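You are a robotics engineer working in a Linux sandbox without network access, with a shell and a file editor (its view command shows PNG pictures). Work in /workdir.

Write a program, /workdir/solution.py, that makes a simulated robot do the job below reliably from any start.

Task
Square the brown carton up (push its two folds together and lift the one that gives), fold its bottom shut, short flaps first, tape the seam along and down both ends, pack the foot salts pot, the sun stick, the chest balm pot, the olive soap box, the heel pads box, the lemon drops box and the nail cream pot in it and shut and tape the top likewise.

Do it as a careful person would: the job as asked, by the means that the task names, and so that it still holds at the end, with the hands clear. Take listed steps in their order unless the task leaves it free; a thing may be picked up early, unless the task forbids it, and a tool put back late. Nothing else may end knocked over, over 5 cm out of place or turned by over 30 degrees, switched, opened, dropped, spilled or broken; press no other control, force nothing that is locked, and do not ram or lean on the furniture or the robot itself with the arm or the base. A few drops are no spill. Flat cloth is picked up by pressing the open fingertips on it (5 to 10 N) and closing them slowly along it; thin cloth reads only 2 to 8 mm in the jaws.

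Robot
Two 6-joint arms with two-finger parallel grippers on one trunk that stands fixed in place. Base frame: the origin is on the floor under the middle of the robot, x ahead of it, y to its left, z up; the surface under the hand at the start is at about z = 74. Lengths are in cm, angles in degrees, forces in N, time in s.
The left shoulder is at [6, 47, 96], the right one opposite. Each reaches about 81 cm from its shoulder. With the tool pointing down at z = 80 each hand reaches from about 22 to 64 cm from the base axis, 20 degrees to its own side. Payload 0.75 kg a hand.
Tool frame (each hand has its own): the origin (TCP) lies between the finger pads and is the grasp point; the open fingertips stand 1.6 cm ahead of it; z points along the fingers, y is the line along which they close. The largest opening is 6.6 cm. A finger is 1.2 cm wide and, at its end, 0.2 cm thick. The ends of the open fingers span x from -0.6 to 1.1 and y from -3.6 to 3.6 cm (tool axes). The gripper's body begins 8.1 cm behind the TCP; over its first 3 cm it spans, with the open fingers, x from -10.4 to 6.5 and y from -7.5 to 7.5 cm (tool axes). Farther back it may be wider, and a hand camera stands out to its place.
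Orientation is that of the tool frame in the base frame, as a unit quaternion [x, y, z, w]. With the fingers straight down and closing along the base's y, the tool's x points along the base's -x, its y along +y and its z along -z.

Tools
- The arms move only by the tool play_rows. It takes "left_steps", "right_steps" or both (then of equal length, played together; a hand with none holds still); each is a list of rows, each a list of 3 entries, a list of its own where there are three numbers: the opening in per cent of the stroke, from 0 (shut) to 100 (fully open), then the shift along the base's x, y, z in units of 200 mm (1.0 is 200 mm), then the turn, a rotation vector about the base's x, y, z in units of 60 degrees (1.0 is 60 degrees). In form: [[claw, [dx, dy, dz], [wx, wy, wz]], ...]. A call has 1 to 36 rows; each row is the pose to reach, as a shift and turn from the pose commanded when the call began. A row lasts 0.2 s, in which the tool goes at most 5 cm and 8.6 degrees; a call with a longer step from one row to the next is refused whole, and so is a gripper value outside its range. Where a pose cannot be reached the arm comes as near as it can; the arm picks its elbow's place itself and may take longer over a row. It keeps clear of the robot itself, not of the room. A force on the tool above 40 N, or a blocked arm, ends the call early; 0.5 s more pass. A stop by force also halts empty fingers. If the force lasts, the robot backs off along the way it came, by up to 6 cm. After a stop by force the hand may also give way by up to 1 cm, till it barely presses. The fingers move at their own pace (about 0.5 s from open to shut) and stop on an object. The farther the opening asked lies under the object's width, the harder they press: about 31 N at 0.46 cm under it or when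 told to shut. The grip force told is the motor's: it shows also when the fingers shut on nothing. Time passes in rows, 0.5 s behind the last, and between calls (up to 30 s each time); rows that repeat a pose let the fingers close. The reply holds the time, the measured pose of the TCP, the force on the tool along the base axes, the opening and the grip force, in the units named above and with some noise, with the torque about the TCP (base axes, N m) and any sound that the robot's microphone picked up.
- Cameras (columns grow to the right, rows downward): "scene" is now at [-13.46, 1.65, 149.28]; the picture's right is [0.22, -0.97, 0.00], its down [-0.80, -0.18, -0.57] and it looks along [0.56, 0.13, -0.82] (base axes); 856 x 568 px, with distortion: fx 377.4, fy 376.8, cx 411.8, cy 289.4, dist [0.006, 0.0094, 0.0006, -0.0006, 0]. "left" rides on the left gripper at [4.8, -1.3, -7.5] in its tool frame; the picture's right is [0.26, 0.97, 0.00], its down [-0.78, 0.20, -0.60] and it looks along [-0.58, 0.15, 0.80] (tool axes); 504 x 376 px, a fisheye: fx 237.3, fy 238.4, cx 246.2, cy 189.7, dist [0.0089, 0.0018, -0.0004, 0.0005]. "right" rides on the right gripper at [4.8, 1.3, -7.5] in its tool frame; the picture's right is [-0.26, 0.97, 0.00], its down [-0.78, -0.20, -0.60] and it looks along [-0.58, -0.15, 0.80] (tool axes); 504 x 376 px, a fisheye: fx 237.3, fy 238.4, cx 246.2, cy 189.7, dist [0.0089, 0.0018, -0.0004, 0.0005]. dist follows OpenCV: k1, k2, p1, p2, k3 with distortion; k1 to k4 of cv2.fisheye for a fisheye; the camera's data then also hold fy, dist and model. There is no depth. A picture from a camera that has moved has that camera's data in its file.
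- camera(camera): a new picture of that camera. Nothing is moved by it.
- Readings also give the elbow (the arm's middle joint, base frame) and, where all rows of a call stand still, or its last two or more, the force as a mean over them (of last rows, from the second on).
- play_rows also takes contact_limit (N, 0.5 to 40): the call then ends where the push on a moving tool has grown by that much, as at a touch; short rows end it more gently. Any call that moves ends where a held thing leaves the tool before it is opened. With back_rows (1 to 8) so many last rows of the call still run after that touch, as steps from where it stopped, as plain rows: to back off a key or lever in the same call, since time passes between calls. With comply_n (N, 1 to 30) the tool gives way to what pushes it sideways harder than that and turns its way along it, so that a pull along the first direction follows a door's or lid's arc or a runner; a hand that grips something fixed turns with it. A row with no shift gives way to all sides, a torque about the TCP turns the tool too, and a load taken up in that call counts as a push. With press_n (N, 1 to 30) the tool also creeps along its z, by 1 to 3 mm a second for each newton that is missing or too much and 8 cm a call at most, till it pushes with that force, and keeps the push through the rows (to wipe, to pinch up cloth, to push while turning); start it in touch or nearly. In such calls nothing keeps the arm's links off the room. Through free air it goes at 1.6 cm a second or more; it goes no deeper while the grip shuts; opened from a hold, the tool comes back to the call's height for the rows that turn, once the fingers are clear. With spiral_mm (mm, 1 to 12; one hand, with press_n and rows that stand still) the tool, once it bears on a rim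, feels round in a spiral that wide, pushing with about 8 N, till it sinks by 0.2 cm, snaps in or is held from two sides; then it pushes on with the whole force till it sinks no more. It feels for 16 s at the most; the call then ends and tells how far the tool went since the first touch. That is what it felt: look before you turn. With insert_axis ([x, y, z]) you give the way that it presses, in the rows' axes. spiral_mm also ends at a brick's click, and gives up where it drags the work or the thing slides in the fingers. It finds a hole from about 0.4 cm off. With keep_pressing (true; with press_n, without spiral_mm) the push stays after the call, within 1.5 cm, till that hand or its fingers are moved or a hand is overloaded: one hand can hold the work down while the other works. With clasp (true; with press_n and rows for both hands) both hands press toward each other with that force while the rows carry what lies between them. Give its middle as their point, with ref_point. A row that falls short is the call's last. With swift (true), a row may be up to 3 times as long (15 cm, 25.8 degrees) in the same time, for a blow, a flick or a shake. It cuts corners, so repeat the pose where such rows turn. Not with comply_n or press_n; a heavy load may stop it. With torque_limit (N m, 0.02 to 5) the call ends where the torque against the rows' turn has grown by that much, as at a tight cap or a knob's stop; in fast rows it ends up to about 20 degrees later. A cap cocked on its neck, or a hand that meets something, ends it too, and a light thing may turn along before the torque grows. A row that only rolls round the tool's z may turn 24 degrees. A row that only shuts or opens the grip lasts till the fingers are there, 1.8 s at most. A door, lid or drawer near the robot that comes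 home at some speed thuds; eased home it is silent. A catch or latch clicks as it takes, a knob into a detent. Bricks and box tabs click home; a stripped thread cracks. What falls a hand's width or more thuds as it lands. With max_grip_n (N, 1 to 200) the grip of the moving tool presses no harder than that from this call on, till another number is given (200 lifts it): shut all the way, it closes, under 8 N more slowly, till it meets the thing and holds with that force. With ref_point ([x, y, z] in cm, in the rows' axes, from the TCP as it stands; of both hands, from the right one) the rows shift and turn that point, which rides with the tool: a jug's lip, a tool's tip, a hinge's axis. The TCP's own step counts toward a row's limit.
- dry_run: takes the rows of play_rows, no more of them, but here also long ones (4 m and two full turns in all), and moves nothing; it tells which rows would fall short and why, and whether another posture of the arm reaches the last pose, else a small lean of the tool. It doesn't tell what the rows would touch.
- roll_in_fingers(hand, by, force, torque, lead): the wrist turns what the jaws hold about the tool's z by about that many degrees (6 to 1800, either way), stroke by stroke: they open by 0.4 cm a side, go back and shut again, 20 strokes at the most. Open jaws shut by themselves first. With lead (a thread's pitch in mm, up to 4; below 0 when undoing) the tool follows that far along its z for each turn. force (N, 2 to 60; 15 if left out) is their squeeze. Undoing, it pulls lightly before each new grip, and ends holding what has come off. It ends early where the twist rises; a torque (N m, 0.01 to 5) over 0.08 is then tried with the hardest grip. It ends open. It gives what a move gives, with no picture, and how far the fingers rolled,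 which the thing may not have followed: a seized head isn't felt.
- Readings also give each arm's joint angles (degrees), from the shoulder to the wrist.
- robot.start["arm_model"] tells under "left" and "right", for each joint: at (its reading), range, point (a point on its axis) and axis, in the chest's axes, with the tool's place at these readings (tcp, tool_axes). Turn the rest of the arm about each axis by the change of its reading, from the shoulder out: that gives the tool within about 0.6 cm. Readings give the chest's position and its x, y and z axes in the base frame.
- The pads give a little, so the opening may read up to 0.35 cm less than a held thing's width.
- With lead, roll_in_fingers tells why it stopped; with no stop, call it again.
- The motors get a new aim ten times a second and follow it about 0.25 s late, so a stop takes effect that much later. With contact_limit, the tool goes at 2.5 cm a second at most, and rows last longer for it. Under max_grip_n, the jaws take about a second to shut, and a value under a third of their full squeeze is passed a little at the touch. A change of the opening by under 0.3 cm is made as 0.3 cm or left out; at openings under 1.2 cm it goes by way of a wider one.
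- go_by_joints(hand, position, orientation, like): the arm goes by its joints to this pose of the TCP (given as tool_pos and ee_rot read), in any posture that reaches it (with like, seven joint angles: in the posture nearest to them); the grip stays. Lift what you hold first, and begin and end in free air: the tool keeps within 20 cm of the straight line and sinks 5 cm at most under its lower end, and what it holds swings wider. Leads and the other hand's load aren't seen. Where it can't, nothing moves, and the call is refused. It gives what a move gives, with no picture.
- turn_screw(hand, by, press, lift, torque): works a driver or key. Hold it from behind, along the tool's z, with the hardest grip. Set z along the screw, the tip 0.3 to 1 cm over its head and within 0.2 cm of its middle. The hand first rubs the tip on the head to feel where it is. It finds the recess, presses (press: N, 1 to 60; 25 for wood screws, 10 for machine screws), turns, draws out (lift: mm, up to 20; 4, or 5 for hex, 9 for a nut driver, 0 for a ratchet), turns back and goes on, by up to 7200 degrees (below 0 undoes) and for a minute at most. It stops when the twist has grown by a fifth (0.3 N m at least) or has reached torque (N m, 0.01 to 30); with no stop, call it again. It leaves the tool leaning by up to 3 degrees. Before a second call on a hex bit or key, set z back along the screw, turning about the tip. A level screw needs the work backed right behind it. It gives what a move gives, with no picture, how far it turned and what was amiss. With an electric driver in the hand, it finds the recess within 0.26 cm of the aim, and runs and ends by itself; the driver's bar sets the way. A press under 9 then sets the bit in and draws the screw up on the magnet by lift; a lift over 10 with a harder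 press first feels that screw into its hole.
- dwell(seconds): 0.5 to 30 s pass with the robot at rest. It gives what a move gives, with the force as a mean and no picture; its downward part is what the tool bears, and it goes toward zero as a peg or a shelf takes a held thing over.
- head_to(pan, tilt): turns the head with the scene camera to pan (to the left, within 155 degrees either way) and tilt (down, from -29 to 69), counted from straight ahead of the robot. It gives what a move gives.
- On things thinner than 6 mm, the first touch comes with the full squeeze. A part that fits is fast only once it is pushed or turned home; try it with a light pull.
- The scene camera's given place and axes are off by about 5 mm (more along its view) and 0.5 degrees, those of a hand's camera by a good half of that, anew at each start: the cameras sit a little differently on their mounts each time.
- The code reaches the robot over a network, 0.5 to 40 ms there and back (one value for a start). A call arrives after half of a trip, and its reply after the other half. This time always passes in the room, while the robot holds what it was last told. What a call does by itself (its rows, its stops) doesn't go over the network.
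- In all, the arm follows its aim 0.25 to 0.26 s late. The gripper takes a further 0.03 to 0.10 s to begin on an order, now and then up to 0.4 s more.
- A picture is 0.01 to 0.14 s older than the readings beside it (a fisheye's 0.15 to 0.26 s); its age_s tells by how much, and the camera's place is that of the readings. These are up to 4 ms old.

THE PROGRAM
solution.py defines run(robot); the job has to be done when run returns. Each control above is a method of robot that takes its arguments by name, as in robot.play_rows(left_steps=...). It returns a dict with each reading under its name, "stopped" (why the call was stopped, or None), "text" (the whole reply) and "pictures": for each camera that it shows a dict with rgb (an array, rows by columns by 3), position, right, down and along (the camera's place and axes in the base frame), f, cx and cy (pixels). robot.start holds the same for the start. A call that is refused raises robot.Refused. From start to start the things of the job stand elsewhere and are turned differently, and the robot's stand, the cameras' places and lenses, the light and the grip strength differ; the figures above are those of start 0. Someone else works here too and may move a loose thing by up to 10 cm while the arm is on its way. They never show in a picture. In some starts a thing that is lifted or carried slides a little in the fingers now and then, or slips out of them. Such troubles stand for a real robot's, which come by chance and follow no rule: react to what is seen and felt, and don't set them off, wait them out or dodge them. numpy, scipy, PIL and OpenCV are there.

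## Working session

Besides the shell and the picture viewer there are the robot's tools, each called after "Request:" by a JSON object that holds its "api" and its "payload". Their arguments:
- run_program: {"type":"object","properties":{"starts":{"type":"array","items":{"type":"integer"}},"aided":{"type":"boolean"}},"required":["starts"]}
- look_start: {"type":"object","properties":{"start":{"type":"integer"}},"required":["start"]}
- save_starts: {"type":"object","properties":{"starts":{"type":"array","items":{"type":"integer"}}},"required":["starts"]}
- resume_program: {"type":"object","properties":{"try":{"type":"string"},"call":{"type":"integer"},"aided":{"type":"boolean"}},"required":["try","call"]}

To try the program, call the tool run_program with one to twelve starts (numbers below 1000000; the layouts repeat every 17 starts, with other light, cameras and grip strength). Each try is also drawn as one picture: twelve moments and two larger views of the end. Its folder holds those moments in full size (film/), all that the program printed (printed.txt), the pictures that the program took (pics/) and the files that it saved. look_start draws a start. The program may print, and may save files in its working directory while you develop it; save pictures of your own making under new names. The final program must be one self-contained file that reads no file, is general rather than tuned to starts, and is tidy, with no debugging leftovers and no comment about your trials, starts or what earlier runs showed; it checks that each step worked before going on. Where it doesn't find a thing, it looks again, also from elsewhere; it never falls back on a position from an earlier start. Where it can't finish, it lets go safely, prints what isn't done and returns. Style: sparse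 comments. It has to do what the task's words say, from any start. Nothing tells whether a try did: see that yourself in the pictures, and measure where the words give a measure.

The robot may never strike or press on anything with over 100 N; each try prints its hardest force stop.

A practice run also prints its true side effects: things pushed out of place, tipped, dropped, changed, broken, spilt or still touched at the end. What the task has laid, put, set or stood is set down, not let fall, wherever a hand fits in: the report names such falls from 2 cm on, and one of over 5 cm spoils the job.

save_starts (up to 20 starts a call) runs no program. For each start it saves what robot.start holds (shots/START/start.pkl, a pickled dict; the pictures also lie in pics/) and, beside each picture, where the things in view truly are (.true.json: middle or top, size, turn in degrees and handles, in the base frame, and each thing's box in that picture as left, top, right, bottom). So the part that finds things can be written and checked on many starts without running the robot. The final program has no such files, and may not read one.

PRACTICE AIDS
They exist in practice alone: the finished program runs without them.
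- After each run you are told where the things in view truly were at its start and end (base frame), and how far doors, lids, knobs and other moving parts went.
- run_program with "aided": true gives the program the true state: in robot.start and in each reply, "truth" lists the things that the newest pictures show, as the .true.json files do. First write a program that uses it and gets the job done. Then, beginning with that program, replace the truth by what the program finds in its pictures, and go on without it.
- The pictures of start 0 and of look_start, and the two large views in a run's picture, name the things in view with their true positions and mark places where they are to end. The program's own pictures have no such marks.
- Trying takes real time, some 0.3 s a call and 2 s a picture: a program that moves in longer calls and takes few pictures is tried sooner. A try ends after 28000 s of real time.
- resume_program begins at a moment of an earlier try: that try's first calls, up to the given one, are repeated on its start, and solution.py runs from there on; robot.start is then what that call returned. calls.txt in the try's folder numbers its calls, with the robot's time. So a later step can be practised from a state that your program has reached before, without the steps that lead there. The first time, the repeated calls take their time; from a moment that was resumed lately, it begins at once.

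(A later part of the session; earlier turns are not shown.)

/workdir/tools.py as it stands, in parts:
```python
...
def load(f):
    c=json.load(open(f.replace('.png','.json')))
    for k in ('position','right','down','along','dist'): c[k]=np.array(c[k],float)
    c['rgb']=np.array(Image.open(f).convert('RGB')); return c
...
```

```bash
cd /workdir && cat src/h_goods.py src/f_shell.py src/e_calib.py
```

```text
# ---------------------------------------------------------------- moving the goods

Move = namedtuple('Move', 'worth arm hold put rise')
GENTLE, FIRM = {'max_grip_n': 12}, {'max_grip_n': 200}


def held_at(item, hold):
    return hold._replace(p=item.centre + item.axes @ hold.p, R=item.axes @ hold.R)


def pick_way(pick):
    z = pick.R[:, 2]
    return [shifted(pick, -8 * z), pick, shifted(pick, 5 * unit(2 * Z - z))]


class Porter(Bench):
    def leeway(self, arm, way, blocks, least=.2):
        """The room that the arm has along a way, in cm; its joints' room counts too."""
        for q in sorted(arm.postures(way[1], 3), key=room, reverse=True):
            if gap(padded(arm.balls(q, way[1].grip)), blocks) < least:
                break
            (before, a), (after, b) = arm.follow(q, way[:1]), arm.follow(q, way[2:])
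            if min(a, b) > 3:
                return min(a / 6, b / 6, gap(padded(np.vstack([arm.balls(p, way[1].grip) for p in before + after])), blocks))
        return -1

    def picks(self, item, arm, wanted=lambda pitch: True):
        """The best way to take an item at each pitch and depth, with its worth."""
        blocks, found = self.body.obstacles(item.name), []
        for pitch, worth, holds in item.holds():
            options = []
            for hold in holds if wanted(pitch) else ():
                pick = held_at(item, hold)
                if pick.R[2, 2] < -.05 and abs(pick.R[2, 1]) < .6:
                    leeway = self.leeway(arm, pick_way(pick), blocks)
                    if leeway > .2:
                        options.append((worth + min(leeway, 1.5) + min(hold.grip - item.width(hold.R), 2.5) / 2 - 2 * abs(pick.R[2, 1])
                                        - np.abs(arm.posture(pick, arm.q) - arm.q).max() / 600, pitch, hold))
            found += sorted(options, key=lambda option: -option[0])[:1]
        return sorted(found, key=lambda option: -option[0])

    def put_at(self, item, hold, R, place, floor):
        """The tool's pose that sets an item down there, with the tool turned so."""
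        axes = R @ hold.R.T
        centre = vec(*place, floor + np.abs(axes[2]) @ item.size / 2)
        return Pose(centre + axes @ hold.p, R, min(STROKE, item.width(hold.R) + 1.8))

    def is_stored(self, item):
        x, y, _ = item.centre
        return item.tilt < 1 and abs(y - self.board[1]) > 39 and math.hypot(x - 6, abs(y) - 47) < 52

    def free_places(self, item, arm, xs, ys, radius):
        others = [block for name, block in self.body.things.items() if name != item.name]
        places = [rz(self.board[2])[:2, :2] @ (x, y * arm.sign) + self.board[:2] for y in ys for x in xs]
        return [place for place in places if 25 < place[0] < 54 and gap(vec((*place, 77, radius)), others) > 0]

    def plan_storing(self, item):
        """Stands the item on either end if it can; else lays it down where it is easy to take anew."""
        moves = []
        for arm in (self.left, self.right):
            if item.centre[1] * arm.sign < -12:
                continue
            blocks = self.body.obstacles(item.name)
            store = self.free_places(item, arm, range(13, -17, -2), (42, 51.5), 5)
            spare = self.free_places(item, arm, (6, 9, 3, 12, 0), (26, 29, 32, 23, 36, 40, 52), 5)
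            for worth, pitch, hold in self.picks(item, arm):
                for quarter, cost, places in ((0, 0, store), (180, .3, store), (90, 4, spare), (-90, 4, spare)):
                    lean = wrap(pitch - quarter)
                    cost += .5 * (arm is self.right)
                    if abs(lean) > 75 or any(move.worth > worth - cost for move in moves):
                        continue
                    for place, heading in itertools.product(places, (0, 180, 90, -90, 45, -45, 135, -135)):
                        put = self.put_at(item, hold, rz(heading) @ ry(lean) @ DOWN, place, self.floor(vec(*place, 0)))
                        if self.leeway(arm, [shifted(put, 7 * Z), put], blocks, .5) > .5:
                            moves.append(Move(worth - cost, arm, hold, put, 7))
                            break
        return max(moves, key=lambda move: move.worth, default=None)

    def carrying(self, arm):
        return len(arm.holds) > 0 and arm.opening > arm.span - .7

    def take(self, item, move):
        body, arm, hold = self.body, move.arm, move.hold
        planned = held_at(item, hold)
        body.travel(arm, pick_way(planned)[0], pick_way(planned)[1:])
        body.settle(arm)
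        view = self.look(arm)
        if not item.track(view, self.floor):
            raise Failed(f'the {item.name} is not where it was')
        above, pick, lifted = pick_way(held_at(item, hold))
        if not (body.move(arm, [between(above, pick, .4), pick], speed=1.5, hold=1, options=GENTLE) and
                body.move(arm, pick._replace(grip=0))):
            raise Failed(f'the hand met something at the {item.name}')
        if abs(arm.opening - item.width(hold.R)) > .8:
            raise Failed(f'the hand missed the {item.name}')
        del body.things[item.name]
        arm.span, arm.holds = arm.opening, carried(item.balls(), Pose(-hold.p @ hold.R, hold.R.T))
        body.move(arm, lifted._replace(grip=0), speed=2)

    def set_down(self, item, move):
        body, arm, put = self.body, move.arm, move.put
        above, near, down = (shifted(put, up * Z)._replace(grip=0) for up in (move.rise, 1.2, -.1))
        for again in (True, True, False):
            try:
                if not self.carrying(arm):
                    raise Failed(f'the {item.name} slipped')
                body.travel(arm, above, [down])
                body.settle(arm)
                if not body.move(arm, near, speed=2):
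                    raise Failed(f'the {item.name} was stopped on its way down')
                break
            except Failed:
                if not again or not self.carrying(arm):
                    raise
        body.move(arm, down, speed=.5, hold=1)
        body.move(arm, arm.aim._replace(grip=put.grip))
        arm.empty()
        item.axes = put.R @ move.hold.R.T
        item.centre, item.views = put.p - item.axes @ move.hold.p, []
        self.note(item)
        body.move(arm, [shifted(put, 2 * Z), shifted(put, move.rise * Z)], speed=2)

    def let_go(self, arm):
        """Backs off after a mishap. What is still held is lowered till it stands."""
        body = self.body
        if self.carrying(arm):
            drop = min(gap(carried(arm.holds, arm.pose), body.furniture[:2]), 30)
            body.move(arm, shifted(arm.pose, -drop * Z), speed=.5, options={'contact_limit': 8})
        body.move(arm, arm.aim._replace(grip=STROKE, push=None))
        arm.empty()
        for back in pick_way(arm.aim)[::-2]:
            if arm.follow(arm.q, [back])[1] > 0 and body.move(arm, back, speed=2):
                break

    def store(self, item):
        for _ in range(5):
            move = None
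            try:
                self.find(item)
                if self.is_stored(item):
                    return True
                move = self.plan_storing(item)
                if move is None:
                    return False
                self.park(self.body.other(move.arm))
                self.take(item, move)
                self.set_down(item, move)
                if self.is_stored(item):
                    return True
            except Failed as trouble:
                print(f'Once more: {trouble}.')
                item.views = []
                if move:
                    self.let_go(move.arm)
        return False

    def clear_bench(self):
        """Stands all the goods out of the carton's way."""
        self.take_stock()
        left = sorted(self.items, key=lambda item: -item.centre[0] if item.views else 0)
        for check in (True, False, False):
            left = [item for item in left if not self.store(item)]
            self.park(self.left, self.right)
            if check:
                scene = self.look()
                left += [item for item in self.items if item not in left and not item.shows_in(scene)]
        if left:
            raise Failed(f'the {left[0].name} could not be cleared out of the way')


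# ---------------------------------------------------------------- the carton's shape, and finding it in pictures

WIDE, LONG, FLAP = 7.7, 11.2, 7.65
FAR, LEFT, NEAR, RIGHT = range(4)
HINGES, INSET = vec(5.09, 4.68, 5.09, 4.68), vec(.2, .5, .2, .5)
PLATFORM = vec((18.8, -99, 83.3), (18.8, 99, 83.3), (-50, 99, 83.3), (-50, -99, 83.3))


def hidden(points, eye, panels):
    """Which points lie behind any of these rectangles."""
    corner, u, v = panels[:, 0], panels[:, 1] - panels[:, 0], panels[:, 3] - panels[:, 0]
    normal, rays = np.cross(u, v), points - eye
    t = ((corner - eye) * normal).sum(1) / (rays @ normal.T + 1e-9)
    hit = eye + t[..., None] * rays[:, None] - corner
    inside = [np.abs((hit * side).sum(2) / (side * side).sum(1) - .5) < .5 for side in (u, v)]
    return (inside[0] & inside[1] & (t > 0) & ((1 - t) * np.linalg.norm(rays, axis=1)[:, None] > .7)).any(1)


class Carton:
    """x runs across the seam, y along it, z out of the end that is worked on. Flaps count inward from upright."""

    def __init__(self, stance, x, y, yaw, skew=0, flaps=(0, 0, 0, 0)):
        self.stance, self.numbers = stance, vec(x, y, yaw, skew, *flaps)
        self.place, self.yaw, self.skew, self.flaps = self.numbers[:2], yaw, skew, self.numbers[4:]
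        self.R = rz(yaw) @ ry(-90 * (stance == 'lying'))
        self.centre = vec(x, y, BOARD + {'lying': .2 + WIDE * cos(skew), 'bottom up': 12.75, 'upright': 5.25}[stance])
        self.top = self.centre + HINGES[LEFT] * self.R[:, 2]

    def at(self, pose):
        """The true pose for one that is given from the middle between the short flaps' hinges."""
        return Pose(self.top + self.R @ pose.p, self.R @ pose.R, pose.grip, pose.push and (self.R @ pose.push[0], pose.push[1]))

    def panels(self):
        """The corners of the four flaps, the four walls and, while they are open, the other end's flaps."""
        start = vec((1, -1), (1, 1), (-1, 1), (-1, -1)) @ vec((WIDE * cos(self.skew), -WIDE * sin(self.skew), 0), (0, LONG, 0))
        end = np.roll(start, -1, 0)
        along = (end - start) / np.linalg.norm(end - start, axis=1)[:, None]
        up = np.outer(HINGES, Z)
        a, b = start + along * INSET[:, None], end - along * INSET[:, None]
        out = FLAP * (np.outer(cos(self.flaps), Z) + sin(self.flaps)[:, None] * np.cross(Z, along))
        panels = [(a + up, b + up, b + up + out, a + up + out), (start - up, end - up, end + up, start + up)]
        if self.stance != 'upright':
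            panels.append((a - up, b - up, b - up - FLAP * Z, a - up - FLAP * Z))
        return self.centre + np.concatenate([np.stack(corners, 1) for corners in panels]) @ self.R.T

    def block(self):
        corners = (self.panels.reshape(-1, 3) - self.centre) @ self.R
        low, high = corners.min(0) - .2, corners.max(0) + .2
        return Block(self.centre + self.R @ (low + high) / 2, self.R, (high - low) / 2)

    def blocks(self):
        blocks = []
        for a, b, c, d in self.panels:
            blocks.append(Block((a + c) / 2, frame(d - a, b - a), vec(.2, math.dist(a, b) / 2, math.dist(a, d) / 2)))
        return blocks

    def sketch(self, view, flaps=range(4)):
        """Its edges as a view shows them, with those of these flaps only."""
        blend, panel, kind = outline(len(self.panels))
        points = np.einsum('npc,ncx->npx', blend, self.panels[panel])
        shown = ~hidden(points[:, 1], view.p, np.vstack([self.panels, [PLATFORM]])) & ((panel > 3) | np.isin(panel, flaps))
        return sketch(view, Edges(points, kind), shown)

    def changed(self, by):
        x, y, yaw, skew, *flaps = self.numbers + by
        return Carton(self.stance, x, y, yaw, skew, flaps)

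    def with_flaps(self, flaps):
        return Carton(self.stance, *self.numbers[:4], flaps)

    def likeness(self, view, flap):
        """How well a view bears out this flap: an edge at its tip, and none across its face."""
        a, b, c, d = self.panels[flap]
        tip = edges([(d, c, EITHER, 5)])
        face = a + np.linspace(.12, .88, 5)[:, None, None] * (b - a) + np.linspace(.12, .9, 14)[:, None] * (d - a)
        shown = ~hidden(np.vstack([tip.points[:, 1], face.reshape(-1, 3)]), view.p, self.panels)
        pixels = view.project(face)
        seen = shown[5:].reshape(5, -1) * sample(view.clear, pixels)
        steps = (np.linalg.norm(np.diff(sample(view.tone, pixels), axis=1), axis=2) * seen[:, 1:] * seen[:, :-1]).max(1)
        facing = min(1, 4 * abs(unit(np.cross(b - a, d - a)) @ unit(view.p - c)))
        edge = responses(sketch(view, tip, shown[:5]), 2)[1] @ np.exp(-np.arange(-2, 2.1, .5) ** 2 / 2) / 3.5
        return (edge - .15 * shown[:5] - facing * steps ** 2 / (steps ** 2 + .02)).sum()

    def fitted(self, views, spread, flaps=range(4), reach=24):
        """The carton near this one that suits the views best, and the share of its edges that they show."""
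        free = np.flatnonzero(spread)

        def model(x):
            carton = self.changed(x @ np.eye(8)[free])
            return [carton.sketch(view, flaps) for view in views]

        x, score = search(model, np.zeros(len(free)), vec(*spread)[free], reach)
        return self.changed(x @ np.eye(8)[free]), score.sum()

    def with_flaps_found(self, views):
        carton = self
        for flap in (NEAR, LEFT, RIGHT, FAR, NEAR):
            options = [carton.changed((angle - carton.flaps[flap]) * np.eye(8)[4 + flap]) for angle in range(int(min(self.flaps[flap], 0)) - 16, 101, 2)]
            scores = [sum(option.likeness(view, flap) for view in views) - abs(option.flaps[flap] - self.flaps[flap]) / 60 for option in options]
            carton = options[int(np.argmax(scores))]
        return carton

    def found(self, views, within=1):
        """The carton as the views show it, if it is not far from this guess."""
        lying = self.stance == 'lying'
        spread = (2.5, 2.5, 6, 12 if lying else 4 * (self.stance != 'upright'), 0, 0, 0, 0)
        starts = [(0, 0, 0)] + [np.multiply(way, (5, 5, 14)) * within for way in itertools.product((-1, 0, 1), repeat=3)
                                if 0 < np.abs(way).sum() <= within]
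        fits = [self.changed((*start, 0, 0, 0, 0, 0)).fitted(views, spread, range(4 * lying)) for start in starts]
        carton = max(fits, key=lambda fit: fit[1])[0]
        if not lying:
            carton = carton.with_flaps_found(views)
        return carton.fitted(views, (.6, .6, 2, spread[3] / 2) + (4 * (not lying),) * 4, reach=6)


@functools.cache
def outline(count):
    """The pieces of the edges of so many panels: how each is blended from its panel's corners, the panel, the kind."""
    corner, lines, panel = np.eye(4), [], []
    for i in range(count):
        across = 4 if i % 2 else 6
        sides = ((0, 1, across), (1, 2, 3), (2, 3, across)) if i // 4 == 1 else ((1, 2, 2), (2, 3, across), (3, 0, 2))
        lines += [(corner[a], corner[b], EITHER, n) for a, b, n in sides]
        panel += [i] * sum(n for _, _, n in sides)
    blend, kind = edges(lines)
    return blend, np.array(panel), kind


# ---------------------------------------------------------------- finding the bench, and the arms' own errors

SURVEY = [(15, 22, 93, 60, 78, 4), (13, 28, 89, 57, 81, 86), (40, -13, 150, 125, 25, 55), (71, 40, 54, -17, 92, 57),
          (80, 20, 88, -37, 78, 14), (80, 38, 63, -50, 88, -130), (28, 21, 82, 20, 79, -100)]
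ARM_ERRORS = vec(1, 1, 1, 2, 2, 6, .3, .3, .3, .3, .3, .3)
HEAD_ERRORS = np.full(6, .6)


def placed(pieces, x, y, yaw, z=0):
    return pieces._replace(points=pieces.points @ rz(yaw).T + (x, y, z))


def joined(*parts):
    return Edges(*map(np.concatenate, zip(*parts)))


BOARD_EDGES = edges([line for s in (1, -1) for line in (((17 * s, -47, BOARD), (17 * s, 47, BOARD), STEP, 30),
                                                        ((-17, 47 * s, BOARD), (17, 47 * s, BOARD), STEP, 11))])
FLAT_EDGES = edges([line for s in (1, -1) for line in (
    ((5.8 * s, 3.58, 76.05), (12.3 * s, 3.58, 76.05), LINE, 2),
    ((4.68 * s, 4, 76.25), (4.68 * s, 18, 75.6), LINE, 4), ((5.09 * s, 3, 76.25), (5.09 * s, -18, 76.07), LINE, 6),
    ((12.4 * s, 4, 76.25), (12.4 * s, 18, 75.6), EITHER, 4), ((12.75 * s, 3, 76.25), (12.75 * s, -18, 76.07), EITHER, 6))]
    + [((-12.4, 18.52, 75.6), (12.4, 18.52, 75.6), EITHER, 8), ((-12.7, -18.4, 76.07), (12.7, -18.4, 76.07), EITHER, 8)])


def best_search(model, guesses, spread, reach=24):
    return max((search(model, guess, spread, reach) for guess in guesses), key=lambda found: found[1].sum())


def find_bench(view):
    """The places (x, y, yaw) of the board and of the flat carton on it."""
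    def in_sight(pieces):
        return [sketch(view, pieces, pieces.points[:, 1, 0] > 23.5)]

    both = joined(BOARD_EDGES, FLAT_EDGES)
    guesses = [(x, y, 0) for x in (35, 39, 43) for y in (-7, -2, 3)]
    near = best_search(lambda x: in_sight(placed(both, *x)), guesses, (3, 3, 3))[0]
    board, score = search(lambda x: in_sight(placed(BOARD_EDGES, *x)), near, (1, 1, 1), 10)
    if score.mean() < .2:
        raise Failed('the packing board is not to be seen')
    return board, find_flat(view, board)


def find_flat(view, near):
    guesses = [near + (x, y, 0) for x in (0, -6, 6) for y in (0, -6, 6)]
    flat, score = best_search(lambda x: [sketch(view, placed(FLAT_EDGES, *x))], guesses, (3, 3, 4))
    if score.mean() < .12:
        raise Failed('the flat carton is not to be seen')
    return flat


def find_sheet(view):
    """The instruction sheet, which leans back behind the board."""
    axes, half = ry(29.4), vec(.2, 21, 15)
    middle = 15 * axes[:, 2] + 74.3 * Z
    a, b, c, d = (middle + axes @ (half * (0, i, k)) for i, k in ((-1, -1), (1, -1), (1, 1), (-1, 1)))
    outline = edges([(a, b, STEP, 12), (b, c, STEP, 9), (c, d, STEP, 12), (d, a, STEP, 9)])
    guesses = [(x, y, 0) for x in (60, 66, 72) for y in range(-20, 21, 8)]
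    (x, y, yaw), score = best_search(lambda x: [sketch(view, placed(outline, *x))], guesses, (4, 4, 8), 30)
    if score.mean() < .2:
        raise Failed('the instruction sheet is not to be seen')
    return Block(rz(yaw) @ middle + (x, y, 0), rz(yaw) @ axes, half)


def ring(x, y, z, radius, count, kind):
    a = (np.arange(count)[:, None] + (0, .5, 1)) * 360 / count
    return Edges(np.stack([x + radius * cos(a), y + radius * sin(a), z + 0 * a], -1), np.full(count, kind))


GUN_EDGES = joined(ring(3.75, .95, 80.3, 5.4, 14, STEP), ring(3.75, .95, 80.3, 3.67, 12, EITHER), edges([
    ((-15.3, -3, 79.3), (-2.7, -3, 79.3), STEP, 6), ((-15.3, -.7, 79.3), (-2.7, -.7, 79.3), STEP, 6),
    ((-15.3, -3, 79.3), (-15.3, -.7, 79.3), STEP, 1), ((-2.7, -3, 79.3), (-2.7, -.7, 79.3), STEP, 1)]))
GUN_PARTS = {'gun handle': ((-15.6, -3.5, 75.5), (-2, -.3, 79.6)), 'gun roll': ((-1.8, -4.6, 75), (9.3, 6.5, 80.5)),
             'gun head': ((8, -6.6, 75), (15.8, 2, 80.6))}


def find_gun(views, near, spread=(3, 3, 5), offsets=(0, -6, 6)):
    guesses = [near + (x, y, 0) for x in offsets for y in offsets]
    gun, score = best_search(lambda x: [sketch(view, placed(GUN_EDGES, *x)) for view in views], guesses, spread)
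    return gun if score.mean() > .2 else None


def gun_blocks(gun):
    blocks = {name: between_corners(*corners) for name, corners in GUN_PARTS.items()}
    return {name: Block(rz(gun[2]) @ b.centre + (*gun[:2], 0), rz(gun[2]), b.half) for name, b in blocks.items()}


def arm_errors(arm, shots, bench):
    """First guess of an arm's joint offsets and camera mount, from where each of its views was truly taken."""
    eyes = []
    for view, joints in shots:
        roll = forward(arm.side, joints)[1][:, 2]
        error, score = best_search(lambda x: [sketch(view, bench, eye=view.nudged(x))],
                                   [np.r_[0, 0, 0, roll * a] for a in (0, -8, 8)], (1, 1, 1, 3, 3, 3), 30)
        if score.sum() > 22:
            eyes.append((view, joints, view.nudged(error)))
    if len(eyes) < 4:
        raise Failed(f'the {arm.side} camera does not make out the bench')

    def misfit(x):
        pairs = [(arm.eye(view, joints, x), seen) for view, joints, seen in eyes]
        return np.concatenate([x / ARM_ERRORS] + [np.r_[(a[0] - b[0]) / .2, turn_of(a[1] @ b[1].T) / .4] for a, b in pairs])

    return least_squares(misfit, np.zeros(12), loss='soft_l1').x


def fit_errors(body, scene, shots, board, flat):
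    """Sets the errors of both arms and of the scene camera so that all views agree; returns the board's place."""
    def bench(x):
        return joined(placed(BOARD_EDGES, *x[:3]), placed(FLAT_EDGES, *x[3:6]))

    def model(x):
        pieces = bench(x)
        return [sketch(scene, pieces, eye=scene.nudged(x[6:12]))] + [
            sketch(view, pieces, eye=arm.eye(view, joints, errors))
            for arm, errors in ((body.left, x[12:24]), (body.right, x[24:])) for view, joints in shots[arm.side]]

    guess = np.r_[board, flat, np.zeros(30)]
    spread = np.r_[np.full(6, 2), HEAD_ERRORS, ARM_ERRORS, ARM_ERRORS]
    x = np.concatenate([guess[:12]] + [arm_errors(arm, shots[arm.side], bench(guess)) for arm in (body.left, body.right)])
    x, score = refine(model, x, guess, spread, 6)
    body.head = x[6:12]
    for arm, errors in ((body.left, x[12:24]), (body.right, x[24:])):
        arm.offset, arm.mount = errors[:6], errors[6:]
        arm.aim = arm.pose_at(arm.q)
    return x[:3], x[3:6]
```

```bash
cd /workdir && cat src/d_fit.py L.py c19.py c17.py fake.py; echo ------; tail -n 60 runs/052_start3/solution.py | cut -c1-220
```

```text
# ---------------------------------------------------------------- fitting edges to pictures

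STEP, LINE, EITHER = 0, 1, 2
Edges = namedtuple('Edges', 'points kind')
Sketch = namedtuple('Sketch', 'view pixels kind shown')


def edges(lines):
    """Cuts lines (start, end, kind, number of pieces) into pieces, each with its start, middle and end."""
    points = [np.add(a, np.subtract(b, a) * ((np.arange(n)[:, None] + (0, .5, 1)) / n)[..., None]) for a, b, _, n in lines]
    return Edges(np.concatenate(points), np.repeat([line[2] for line in lines], [line[3] for line in lines]))


def sketch(view, pieces, shown=1, eye=None):
    p, R = eye or (view.p, view.R)
    return Sketch(view, view.project(pieces.points, eye), pieces.kind, shown * ((pieces.points[:, 1] - p) @ R[:, 2] > 3))


def responses(drawn, reach):
    """For each piece, its normal, and how much the picture looks like its edge at each half pixel's offset."""
    a, middle, b = np.moveaxis(drawn.pixels, 1, 0)
    length = np.linalg.norm(b - a, axis=1)
    normal = (b - a)[:, ::-1] * (1, -1) / (length[:, None] + 1e-6)
    t = np.linspace(-.85, .85, 8)[:, None]
    along = middle[:, None] + (b - a)[:, None] * t / 2 + ((a + b) / 2 - middle)[:, None] * t ** 2
    offsets = np.arange(-reach - 3, reach + 3.1, .5)
    grid = (along[:, :, None] + normal[:, None, None] * offsets[:, None]).astype(np.float32).reshape(-1, len(offsets), 2)
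    seen = cv2.remap(drawn.view.clear, grid, None, cv2.INTER_NEAREST).reshape(len(a), 8, -1)
    tone = cv2.remap(drawn.view.tone, grid, None, cv2.INTER_LINEAR).reshape(len(a), 8, -1, 3)
    seen = seen[:, :, :-12] * seen[:, :, 12:]
    step = np.linalg.norm(((tone[:, :, 8:-4] - tone[:, :, 4:-8]) * seen[..., None]).mean(1), axis=2) * 1.3
    light = tone[..., 0]
    line = ((np.minimum(light[:, :, :-12], light[:, :, 12:]) - light[:, :, 6:-6]) * seen).mean(1).clip(0) * 2
    strength = np.choose(drawn.kind[:, None], [step, line, np.maximum(step, 1.5 * line)])
    near = cv2.dilate(strength, np.ones((1, 11), np.uint8)) + 1e-4
    weight = drawn.shown * np.clip(length / 8, 0, 1)
    return normal, (strength / near) ** 3 * near / (near + .08) * weight[:, None]


def linearised(model, x, spread, reach):
    drawn = model(x)
    normal, table = map(np.vstack, zip(*(responses(d, reach) for d in drawn)))
    middles = [np.vstack([d.pixels[:, 1] for d in sketches])
               for sketches in [drawn] + [model(x + .05 * step) for step in np.diag(spread)]]
    return ((np.array(middles[1:]) - middles[0]) * normal).sum(2).T / .05, table.astype(np.float32)


def search(model, guess, spread, reach=24):
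    """The numbers, near a guess, with which the model's edges lie best on the pictures, and each piece's score."""
    rng = np.random.default_rng(0)
    guess, spread = np.asarray(guess, float), np.asarray(spread, float)
    x, one = guess, np.eye(len(guess))
    for limit, size in ((reach, 3000), (7, 400)):
        J, table = linearised(model, x, spread, limit)
        used = table.max(1) > 0
        if not used.any():
            break
        J, table = J[used], np.pad(table[used], ((0, 0), (1, 1)))
        stiffness = J.T @ J / len(J)
        crowd = rng.multivariate_normal(0 * x, np.linalg.inv(one + stiffness / (limit / 2.5) ** 2), size)
        for blur in np.repeat(np.geomspace(limit / 6, .6, 5), 2):
            soft = cv2.GaussianBlur(table, (0, 1), 2 * blur) * (1 + blur) ** .5
            at = np.clip(np.rint(2 * (crowd @ J.T + limit) + 1), 0, table.shape[1] - 1).astype(int)
            score = soft[np.arange(len(J)), at].sum(1) - .5 * ((crowd + (x - guess) / spread) ** 2).sum(1)
            best = crowd[np.argsort(-score)[:40]]
            jitter = rng.multivariate_normal(0 * x, np.linalg.inv(4 * one + stiffness / blur ** 2 * len(x)), 400)
            crowd = np.vstack([best, best[(40 * rng.random(400) ** 2).astype(int)] + jitter])
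        x = x + best[:5].mean(0) * spread
    return refine(model, x, guess, spread)


def refine(model, x, guess, spread, rounds=3):
    offsets = np.arange(-4, 4.1, .5)
    for _ in range(rounds):
        J, table = linearised(model, x, spread, 4)
        near = table * np.exp(-offsets ** 2 / 18)
        peak = near.argmax(1)
        around = table ** 2 * (np.abs(offsets - offsets[peak, None]) < 1.1)
        off = around @ offsets / (around.sum(1) + 1e-9)
        step = np.zeros(len(x))
        for _ in range(4):
            score = table[np.arange(len(table)), peak] / (1 + (off - J @ step) ** 2 / 2)
            step = np.linalg.solve(J.T * score @ J + np.eye(len(x)), J.T * score @ off - (x - guess) / spread)
        x = x + step * spread
    return x, score
import glob
exec(''.join(open(f).read() for f in sorted(glob.glob('/workdir/src/[a-y]_*.py'))))
CALL0=0
exec(open('/workdir/src/dev.py').read())
from PIL import Image
from mont import mont
def shots(run):
    run=glob.glob(f'/workdir/runs/{str(run).zfill(3)}*')[0]; out=[]
    with open(run+'/shots.pkl','rb') as f:
        while True:
            try: n,tag,cam,c,tr,r=pickle.load(f)
            except EOFError: return out
            c['rgb']=cv2.imdecode(c['rgb'],1); out.append((n,tag,cam,c,tr,r))
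import tools
def view(S,target=(36,-9,92),f=700,w=504,h=376,cols=3):
    mont([tools.upright(s[3],list(target),f=f,w=w,h=h) if s[2]=='scene' else Image.fromarray(s[3]['rgb']).resize((w,h)) for s in S],'/workdir/v/a.png',cols,labels=[f'{s[0]} {s[1]}' for s in S])
HAND=np.array([(0,3.6,1.6),(0,-3.6,1.6)]+[(x,y,z) for x in (-2.5,2.5) for y in (-7.5,7.5) for z in (-8.1,-11)]+[(6.5,y,z) for y in (-2,2) for z in (-7.5,-11)]+[(-10.4,y,z) for y in (-3,3) for z in (-9,-15)]+[(x,y,-20) for x in (-4,4) for y in (-4,4)])
def clear(P):
    W=P.p+HAND@P.R.T; plat=np.maximum(W[:,0]-18.5,W[:,2]-83.3).min()
    return min(plat,(W[2:,2]-74.9).min())
def track(side,way,q=None,first=None):
    Q=[]
    for P in way:
        S=postures(side,P.p,P.R)
        if not S: return None
        q=(S[first or 0] if q is None else min(S,key=lambda s:np.abs(s-q).max())); Q.append(q)
    return np.array(Q)
def marg(side,way):
    best=-99
    for f in (0,1):
        Q=track(side,way,first=f)
        if Q is not None: best=max(best,min(min(room(q) for q in Q),60-np.abs(np.diff(Q,axis=0)).max() if len(Q)>1 else 99))
    return best
def yawn(y): return vec(-sin(y),cos(y),0)

def shots(run,start=None):
    run=sorted(glob.glob(f'/workdir/runs/{str(run).zfill(3)}_start{"*" if start is None else start}'))[0]; out=[]
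    with open(run+'/shots.pkl','rb') as f:
        while True:
            try: n,tag,cam,c,tr,r=pickle.load(f)
            except EOFError: return out
            c['rgb']=cv2.imdecode(c['rgb'],1); out.append((n,tag,cam,c,tr,r))
def ortho(v,x0,x1,y0,y1,z,ppc=10,F=None):
    xs=x1-np.arange(int((x1-x0)*ppc))/ppc; ys=y1-np.arange(int((y1-y0)*ppc))/ppc
    A,B=np.meshgrid(xs,ys,indexing='ij'); P=np.stack([A,B,np.full(A.shape,z)],-1)
    if F is not None: P=F[0]+P@F[1].T
    uv=v.project(P).astype(np.float32)
    return cv2.remap(v.rgb,uv[...,0],uv[...,1],cv2.INTER_CUBIC)
def draw(d,s=None,scale=1):
    im=cv2.resize(d.view.rgb,None,fx=scale,fy=scale,interpolation=cv2.INTER_CUBIC)
    for i,m in enumerate(d.pixels[:,1]):
        if not d.shown[i] or np.abs(m).max()>3000: continue
        m=(m+.5)*scale-.5; cv2.circle(im,tuple(int(x*4) for x in m),5,(0,255,0) if s is None or s[i]>.25 else (255,0,255),-1,cv2.LINE_AA,2)
    return Image.fromarray(im)
def ck(run,start,name='ready'):
    return unflatten(pickle.load(open(f'/workdir/runs/{run:03d}_start{start}/ck_{name}.pkl','rb'))[1],{})
def trueview(j,s):
    v=View(s[3]); cam=s[2]
    v.p,v.R=v.nudged(j.body.head) if cam=='scene' else j.body.arms[cam].eye(v,np.delete(vec(*s[5][cam+'_joint angles']),2)); return v
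import json
def truth(st):
    T={}
    for f in sorted(glob.glob(f'/workdir/shots/{st%17}/pics/*.true.json')):
        for t in json.load(open(f))['things']: T[t['name']]=t
    return T
def calibrated(st):
    from fake import Fake
    j=Job(Fake()); b=j.body; j.board,j.flat,b.head,A=pickle.load(open(f'/workdir/runs/063_start{st}/cal.pkl','rb'))
    for h,(o,m) in A.items(): b.arms[h].offset,b.arms[h].mount=o,m
    return j
def crop(v,c,half=24,ppc=12):
    a=unit(c-v.p); r=unit(np.cross(a,Z)); d=np.cross(a,r); n=int(2*half*ppc); t=(np.arange(n)-n/2)/ppc
    P=c+t[None,:,None]*r+t[:,None,None]*d; uv=v.project(P).astype(np.float32)
    im=cv2.remap(v.rgb,uv[...,0],uv[...,1],cv2.INTER_CUBIC)
    def to(px):
        R=v.rays(px.reshape(-1,2)); W=v.p+R*(((c-v.p)@a)/(R@a))[:,None]-c
        return np.column_stack([W@r,W@d])*ppc+n/2
    return im,to
def sheet(run,start,tags=None,ck_=None,c=None,cols=4,half=22,ppc=8,cam=None,out='v/a.png'):
    S=[s for s in shots(run,start) if (tags is None or s[0] in tags or s[1] in tags) and (cam is None or s[2]==cam)]
    n=int(2*half*ppc)
    ims=[Image.fromarray(crop(View(s[3]),vec(*(c or (37,-6,86))),half,ppc)[0]) if s[2]=='scene' else Image.fromarray(s[3]['rgb']).resize((n,n*3//4)) for s in S]
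    mont(ims,out,cols,labels=[f'{s[0]} {s[1]}' for s in S])
def over(c,v,half=20,ppc=12,centre=None):
    im,to=crop(v,c.centre if centre is None else centre,half,ppc); d=c.sketch(v); sc=responses(d,2)[1][:,2:7].max(1)
    for p,sh,s in zip(d.pixels,d.shown,sc):
        if sh:
            m=to(p[1])[0]; cv2.circle(im,(int(m[0]*4),int(m[1]*4)),7,(0,255,0) if s>.25 else (255,0,255),-1,cv2.LINE_AA,2)
    return Image.fromarray(im)
def why(j,arm,way,but=('carton',)):
    out=[]; blocks=j.body.obstacles(*but)
    for q in arm.postures(way[1],-30):
        (B,a),(A,b)=arm.follow(q,way[:1]),arm.follow(q,way[2:]); Q=np.array(B[::-1]+A)
        g=[gap(padded(arm.balls(p,way[1].grip)),blocks) for p in Q]
        out.append(f'room{min(a,b):.0f} gap{min(g):.1f}@{np.argmin(g)}/{len(Q)} lo{fm(Q.min(0),0)} hi{fm(Q.max(0),0)}')
    return ' || '.join(out)
from fake import *
import c17
ROLLER=vec(14.15,-5,77.8)
def hold(tilt,flip,x=-4.3):
    R=ry(-tilt)@rz(180*flip)@DOWN
    return Pose(vec(x,-1.85,77.8)-ROLLER,R,0)
def gunpose(y,z,lean,H,x=0):
    u=-(Z*cos(lean)+Y*sin(lean)); v=Z*sin(lean)-Y*cos(lean); G=np.column_stack([u,v,np.cross(u,v)])
    return Pose(vec(x,y,z)+G@H.p,G@H.R,0)
if __name__=='__main__':
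  for tilt in (0,20,35,50):
   for flip in (1,0):
    H=hold(tilt,flip); print('tilt',tilt,'flip',flip,H.R[:,0],H.R[:,2])
    j=c17.mk(2,Carton('bottom up',36,-8,46)); B=j.body.obstacles('carton',*GUN_PARTS); g=j.gun
    P=Pose(vec(*g[:2],0)+rz(g[2])@(H.p+ROLLER),rz(g[2])@H.R,4.5)
    print('  pick',why(j,j.right,pick_way(P),('carton',*GUN_PARTS)))
    for st,pl in (('bottom up',(36,-9,46)),('upright',(41,-8,46))):
        c=Carton(st,*pl); way=[c.at(gunpose(*s,H)) for s in ((-16,-4,-30),(-12.8,-4,-30),(-12.8,0,-30),(-11,2,0),(10,2,0),(13,2,60),(13,-5,60),(20,-4,45))]
        print('  ',st[0],why(j,j.right,way,('carton',*GUN_PARTS)))
from c14 import *
def mk(st,carton):
    j=world(st); j.dev=lambda *a:None
    for it in j.items: del j.body.things[it.name]
    j.note_carton(carton); return j
if __name__=='__main__':
  for st in (2,0):
    j=mk(st,Carton('lying',0,0,0)); j.note_carton(Carton('lying',j.board[0]-1,j.board[1]+4,0,5)); print(j.carton.numbers)
    o=j.roomiest
    def rm(arm,ways,enough=2):
        print(fm([j.leeway(arm,w,j.body.obstacles('carton'),0) for w in ways])); return o(arm,ways,enough)
    j.roomiest=rm
    j.stand_up(); j.note_carton(Carton('bottom up',*WORK['bottom up'])); j.park(j.right,j.left)
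    j.crease_short_flap(); j.park(j.right,j.left); j.latch_short_flaps()
from L import *
class Fake:
    Refused=RuntimeError
    def __init__(s,q=None):
        s.q=q or {'left':vec(37.1,11.8,83.7,0,85.5,36.9),'right':vec(53.9,25.9,67.8,0,87.3,53.7)}; s.g=dict(left=6.59,right=6.59); s.t=0; s.log=[]; s.calls=0; s.tag=''; s.watch=None; s.start=s.reply()
    def reply(s):
        s.calls+=1; r={'stopped':None}
        for h in SIDE: r[h+'_joint angles']=np.insert(s.q[h],2,0); r[h+'_opening']=max(.3,s.g[h])
        return r
    def note(s):
        s.log.append((s.tag,dict(s.q),dict(s.g)))
        if s.watch: s.watch(s)
    def play_rows(s,left_steps=None,right_steps=None,**o):
        W={h:w for h,w in (('left',left_steps),('right',right_steps)) if w}; P={h:forward(h,s.q[h]) for h in W}
        for i in range(len(list(W.values())[0])):
            for h,w in W.items():
                g,d,r=w[i]; Q=[wrap(q) for q in inverse(h,P[h][0]+20*vec(*d),turn(60*vec(*r))@P[h][1])]
                q=min(Q,key=lambda q:np.abs(q-s.q[h]).max())
                if room(q)<-.5 and q[2]>14 or np.abs(q-s.q[h]).max()>40 or q[4]*s.q[h][4]<0: print('BAD',s.tag,h,fm(s.q[h],0),fm(q,0))
                s.q[h]=q; s.g[h]=g*STROKE/100
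            s.t+=.2; s.note()
        s.t+=.5; return s.reply()
    def go_by_joints(s,hand,position,orientation,like):
        q=np.delete(like,2)
        for x in np.linspace(s.q[hand],q,6): s.q[hand]=x; s.note()
        s.t+=1.5; return s.reply()
    def head_to(s,**a): return s.reply()
    def dwell(s,seconds): s.t+=seconds; return s.reply()
------
    b.robot = robot; b.left, b.right = b.arms['left'], b.arms['right']
    if b is not obj: obj.left, obj.right = b.left, b.right
    return obj
def flaps(b):
    return ' '.join(f"{''.join(w[0] for w in n.split()[:2])}={t['now']:.0f}" for n, t in sorted(b.robot.T.items()) if 'flap' in n)
def tbox(b, end='bottom'):
    T = b.robot.T; P = {k: vec(*T[f'{k} {end} flap']['pivot']) for k in ('left', 'right', 'front', 'back') if f'{k} {end} flap' in T}
    if 'left' in P and 'right' in P: c = (P['left'] + P['right']) / 2; n = unit((P['left'] - P['right']) * vec(1, 1, 0))
    else: c = (P['front'] + P['back']) / 2 - .4 * Z; n = unit(np.cross(Z, P['back'] - P['front']))
    return c, n * np.sign(n @ vec(-.5, 1, 0))
def guntrue(b):
    t = b.robot.T['red tape gun']; h = vec(*t['handles'][0]); d = unit(vec(*t['centre']) - h)
    w = unit(np.cross(d, -b.right.R[:, 1])); u = turn(-10.2 * w) @ d; G = np.column_stack([u, np.cross(w, u), w])
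    return h + 23.5 * u - 3.3 * G[:, 1], G
STATE=None
CALL0=0
FROM=None
RESUME=({'left': ([34.10641053014647, -8.082517977235312, 91.22090904713146], [[0.046196640316957395, -0.9898816498972527, 0.13416478532058512], [-0.32227394188805386, -0.14189545164202066, -0.935951487622752], [0.945518
def gunframe(t,lean):
    u=-(Z*cos(lean)+t*sin(lean)); v=Z*sin(lean)-t*cos(lean); return np.column_stack([u,v,np.cross(u,v)])
def diag(c,n,s,q,up,az=50,sig=19):
    m=np.cross(n,Z); d=-n*cos(az)-m*sin(az); return tip_at(c+s*n+q*m+up*Z,frame(d*cos(sig)-Z*sin(sig),np.cross(d,Z)),0)
po,Ro=vec(-19.02,3.35,-1.22),frame(vec(.57,0,-.82),-Y); ROLLER=Ro.T@-po
def run(robot):
    robot=Spy(robot)
    if STATE: b=restore(STATE,robot)
    else:
        b=Body(robot)
        for h,(p,R) in RESUME[0].items():
            a=b.arms[h]; a.sent=np.array(p),np.array(R); a.aim=Pose(*a.sent); a.q=inverse(h,*a.sent,a.joints); a.grip=0
        b.right.load=4.2,Ro.T@(vec(-11,4,0)-po)
    b.picture('scene'); c,n=vec(37.4,-9.35,92.2),unit(vec(-.85,.53,0)); m=np.cross(n,Z); B=np.column_stack([n,m,Z])
    off=vec(0,.35,.2)
    def T(s,dz,l,fn=0,fz=0): G=gunframe(n,l); return Pose(c+B@vec(s,0,dz)+B@off+G@po,G@Ro,0,(fn*n+fz*Z,ROLLER))
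    def rep(tag,cam=0):
        b.picture('scene'); s=f'{robot.n} {tag} read {fm((b.right.p+b.right.R@ROLLER-c)@B)}'
        try: c1,n1=tbox(b)
        except KeyError: c1,n1=c,n
        if 'red tape gun' in robot.T:
            o,G=guntrue(b); B1=np.column_stack([n1,np.cross(n1,Z),Z]); u=G[:,0]@B1
            rep.e=(o-c1)@B1; s+=f' true {fm((o-c1)@B1)} lean {atan(-u[0],-u[2]):.0f} side {57*u[1]:.0f} box{fm(((c1-c)@B)[:2])}'
        print(s,flaps(b)[:11],*b.sounds); b.sounds=[]
        if cam: b.picture('left')
    def mv(*p,cam=0): b.go(right=T(*p),speed=.7,spin=4,hold=1); rep(p,cam)
    def free(*p): b.go(right=T(*p),speed=1.5); b.settle('right'); rep(('free',p))
    robot.n=max(robot.n,203)
    if not STATE:
        b.go(right=T(-16,5,10)); free(-14.5,-3.8,-8)
        mv(-12,-3.8,-8,7); mv(-12,-1.3,-8,7); mv(-12,1.2,-8,7); mv(-12.3,3.5,0,2); free(-9.7,3,0); mv(-9.7,1.8,0,0,-6); mv(-6.5,1.8,0,0,-6); mv(-3,1.8,0,0,-6)
        b.go(left=[diag(c,n,2.5,-2,2),diag(c,n,0,5.5,2),diag(c,n,0,5.5,-1.5)],speed=1,hold=2)
        mv(.5,1.8,0,0,-6); mv(3.5,1.8,0,0,-6); mv(6.5,1.8,0,0,-6); mv(9.6,1.8,0,0,-6); save(b,'top')
    mv(10.3,3,0); mv(12,3,60); mv(13.5,1.5,60); free(13.5,-.4,60)
    mv(12,-.4,60,-6); mv(12,-2.7,60,-6); mv(12,-5,60,-6); save(b,'wall')
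    mv(14,-6,55); mv(19,-5,45); mv(23,0,35,cam=1)
    c,n=tbox(b)
    b.go(left=[diag(c,n,0,5.5,4),diag(c,n,5,12,12)])
    P=Pose(vec(39.3,-47.6,77),rz(189)@DOWN,0)
    b.go(right=T(20,12,35)); b.go(right=b.swing('right',shifted(P,25*Z))); b.go(right=shifted(P,13*Z)); b.settle('right')
    b.go(right=shifted(P,.3*Z),speed=1); b.right.load=None; b.go(right=P._replace(grip=5),hold=3); b.go(right=shifted(P,15*Z)._replace(grip=5)); b.right.bias[:]=0; b.settle('right','left')
    b.picture('right'); print(robot.T.get('red tape gun')); b.picture('scene'); b.picture('left'); print(flaps(b)); save(b,'taped')
```

```bash
cd /workdir && ls runs/052_start3 runs/052_start3/pics runs/052_start3/film | head -80; cat runs/052_start3/printed.txt | cut -c1-200 | head -40; ls runs/047_start3; cat runs/047_start3/printed.txt | cut -c1-200| head -30; python - <<'E'
import json
for t in json.load(open('/workdir/shots/2/pics/'+sorted(__import__('os').listdir('/workdir/shots/2/pics'))[0].split('.')[0].replace('left','scene')+'.true.json'))['things']:
    if 'gun' in t['name'] or 'tape' in t['name']: print(t)
E
```

```text
runs/052_start3:
calls.txt
ck_taped.pkl
ck_top.pkl
ck_wall.pkl
film
film.png
pics
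printed.txt
shots.pkl
solution.py

runs/052_start3/film:
00_365s.png
01_371s.png
02_375s.png
03_380s.png
04_385s.png
05_392s.png
06_397s.png
07_405s.png
08_410s.png
09_413s.png
10_440s.png
11_444s.png

runs/052_start3/pics:
259_left.json
259_left.png
260_scene.json
260_scene.png
265_scene.json
265_scene.png
267_scene.json
267_scene.png
269_scene.json
269_scene.png
271_scene.json
271_scene.png
273_scene.json
273_scene.png
277_scene.json
277_scene.png
279_scene.json
279_scene.png
281_scene.json
281_scene.png
283_scene.json
283_scene.png
286_scene.json
286_scene.png
288_scene.json
288_scene.png
290_scene.json
290_scene.png
292_scene.json
292_scene.png
294_scene.json
294_scene.png
296_scene.json
296_scene.png
298_scene.json
298_scene.png
301_scene.json
301_scene.png
303_scene.json
303_scene.png
305_scene.json
305_scene.png
307_scene.json
307_scene.png
309_scene.json
309_scene.png
311_scene.json
311_scene.png
313_scene.json
313_scene.png
314_left.json
314_left.png
328_right.json
208 ('free', (-14.5, -3.8, -8)) read (-14.4,0.1,-3.8) true (-14.7,0.2,-4.2) lean -7 side 0 box(-0.0,0.0) bb=90 fb=85
210 (-12, -3.8, -8, 7) read (-10.1,-0.3,-4.3) true (-12.7,-0.3,-5.5) lean -3 side -2 box(-0.0,0.0) bb=90 fb=85
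212 (-12, -1.3, -8, 7) read (-9.8,-0.4,-1.9) true (-12.6,-0.7,-3.1) lean -3 side -3 box(-0.0,0.0) bb=90 fb=85 rip
214 (-12, 1.2, -8, 7) read (-9.8,-0.3,0.6) true (-12.8,-0.8,-0.6) lean -2 side -4 box(-0.0,0.0) bb=90 fb=85
216 (-12.3, 3.5, 0, 2) read (-10.7,0.4,2.9) true (-12.9,-0.2,2.4) lean 4 side -3 box(-0.0,0.0) bb=90 fb=85
220 ('free', (-9.7, 3, 0)) read (-9.7,0.2,3.2) true (-10.7,0.6,2.7) lean 3 side 1 box(-0.0,0.0) bb=90 fb=85
222 (-9.7, 1.8, 0, 0, -6) read (-10.0,-0.0,2.2) true (-10.7,0.4,1.8) lean 4 side 2 box(-0.0,0.0) bb=90 fb=90 snap rip
224 (-6.5, 1.8, 0, 0, -6) read (-9.4,-0.5,2.1) true (-10.8,0.1,1.7) lean 10 side 2 box(-0.0,0.0) bb=90 fb=90
226 (-3, 1.8, 0, 0, -6) read (-3.6,-0.1,1.9) true (-3.8,-1.0,1.7) lean 2 side -3 box(-0.0,0.0) bb=90 fb=90 rip
229 (0.5, 1.8, 0, 0, -6) read (-0.2,-0.1,1.9) true (-0.2,-1.2,1.8) lean 1 side -3 box(-0.1,-0.0) bb=90 fb=90 rip
231 (3.5, 1.8, 0, 0, -6) read (2.8,-0.1,1.9) true (2.9,-1.1,1.8) lean 1 side -3 box(-0.1,-0.0) bb=90 fb=90 rip
233 (6.5, 1.8, 0, 0, -6) read (5.6,-0.0,1.8) true (5.8,-1.2,1.8) lean 1 side -4 box(-0.1,-0.0) bb=90 fb=90 rip
235 (9.6, 1.8, 0, 0, -6) read (8.3,0.0,1.8) true (8.5,-1.3,1.8) lean 2 side -4 box(-0.1,-0.0) bb=90 fb=90 rip
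237 (10.3, 3, 0) read (10.2,0.3,3.3) true (10.2,-0.6,3.2) lean 1 side -2 box(-0.1,-0.0) bb=90 fb=90
239 (12, 3, 60) read (11.3,0.3,4.2) true (12.0,-0.6,4.2) lean 61 side -2 box(-0.1,-0.0) bb=90 fb=90 rip
241 (13.5, 1.5, 60) read (12.7,0.4,2.9) true (13.2,-0.4,3.0) lean 61 side -1 box(-0.1,-0.0) bb=90 fb=90
244 ('free', (13.5, -0.4, 60)) read (13.4,0.5,-0.2) true (14.0,-0.2,-0.2) lean 61 side -1 box(-0.1,-0.0) bb=90 fb=90
246 (12, -0.4, 60, -6) read (11.3,0.0,0.3) true (12.5,-0.8,-0.3) lean 60 side -3 box(-0.2,0.0) bb=90 fb=90 rip
248 (12, -2.7, 60, -6) read (11.1,0.4,0.1) true (12.4,-0.9,-0.3) lean 64 side -3 box(-0.5,0.4) bb=90 fb=90
250 (12, -5, 60, -6) read (10.4,0.0,-3.8) true (13.0,-1.6,-5.4) lean 57 side -6 box(-0.5,0.4) bb=90 fb=90 rip
252 (14, -6, 55) read (14.1,0.3,-5.9) true (16.6,-1.2,-7.3) lean 49 side -6 box(-0.5,0.4) bb=90 fb=90
254 (19, -5, 45) read (19.3,0.3,-5.4) true (21.9,-1.1,-6.5) lean 39 side -6 box(-0.5,0.4) bb=90 fb=90 snap
256 (23, 0, 35) read (23.4,0.4,-0.2) true (26.2,-1.0,-0.9) lean 29 side -6 box(-0.5,0.4) bb=90 fb=90
{'name': 'red tape gun', 'centre': [43.7, -45.4, 77.8], 'size': [30.7, 12.5, 5.8], 'yaw': 10.0, 'tilt': 0, 'foot_top_z': [74.9, 80.7], 'handles': [[34.8, -48.7, 77.8]]}
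bb=90 bt=6 fb=90 lb=90
calls.txt
film
film.png
log.pkl
pics
printed.txt
solution.py
(-14, -4.5, 0) roller (-13.9,0.3,-3.9) lean -0 side -1 box (-0.0,0.0) d (-0.2,0.4,-2.5) F (-9,11,-3) bb=90 fb=85 
(-8.5, -4.5, 0) roller (-13.0,-0.6,-3.8) lean 8 side -1 box (-0.0,0.0) d (-2.0,-0.3,-2.2) F (-11,10,-2) bb=90 fb=85 rip
(-8.5, -2.5, 0) roller (-12.8,-0.7,-2.3) lean 8 side -2 box (-0.0,0.0) d (-2.0,-0.5,-2.7) F (-4,-1,-11) bb=90 fb=85 rip
(-8.5, -0.3, 0) roller (-12.6,0.3,0.7) lean 7 side -0 box (-0.0,0.0) d (-1.9,-0.4,-1.9) F (-3,-3,-7) bb=90 fb=85 rip
(-9.5, 1, 0) roller (-10.0,1.1,2.4) lean 2 side 2 box (-0.0,0.0) d (-0.2,-0.1,-1.6) F (5,-7,-9) bb=90 fb=85 
(-8.5, 0, 5) roller (-8.9,1.4,1.8) lean 6 side 3 box (-0.0,0.0) d (-0.3,0.4,-1.2) F (-5,9,3) bb=90 fb=90 rip
(-6, -2, 5) roller (-7.3,1.3,1.9) lean 8 side 5 box (-0.0,0.0) d (-0.6,0.2,0.8) F (-6,6,11) bb=90 fb=90 
(-4, -2.5, 5) roller (-5.1,0.8,1.9) lean 7 side 6 box (-0.0,0.0) d (-0.6,0.1,1.3) F (-5,6,13) bb=90 fb=90 rip
(-2, -2.5, 5) roller (-3.3,0.5,1.9) lean 7 side 6 box (-0.0,0.0) d (-0.8,0.2,1.3) F (-5,5,13) bb=90 fb=90 rip
shift roller (-3.1,0.2,1.8) lean 7 side 5 box (-0.0,0.0) d (-0.6,0.2,1.3) F (-3,4,12) bb=90 fb=90 
(2, -3, 10) roller (1.1,-1.7,1.7) lean 13 side 0 box (-0.1,0.1) d (-0.4,0.2,1.4) F (-2,5,12) bb=90 fb=90 rip, rip
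(6, -3.3, 15) roller (2.9,-1.5,1.8) lean 24 side -0 box (-0.1,0.1) d (-0.5,0.1,1.2) F (-2,-2,9) bb=90 fb=90 
(9, -3.3, 25) roller (5.5,-2.5,1.9) lean 37 side -5 box (-0.1,0.0) d (-0.4,0.1,0.0) F (-4,-6,2) bb=90 bt=7  
(11, -3, 35) roller (8.5,-2.3,2.0) lean 46 side -6 box (-0.1,0.0) d (-0.3,-0.1,-0.6) F (-5,-7,-1) bb=90 bt=7  
(13, -2, 45) roller (14.1,-1.5,-0.0) lean 44 side -6 box (-0.1,0.0) d (-0.0,-0.1,-1.4) F (-7,-8,-5) bb=90 fb=90 snap
(14, -2, 50) roller (15.4,-1.0,-0.2) lean 49 side -7 box (-0.1,0.0) d (0.0,-0.2,-1.4) F (-5,-6,-4) bb=90 fb=90 
(13, -4, 50) roller (14.7,0.0,-1.6) lean 49 side -5 box (-0.1,0.0) d (0.3,-0.1,-0.8) F (1,0,0) bb=90 fb=90 
```

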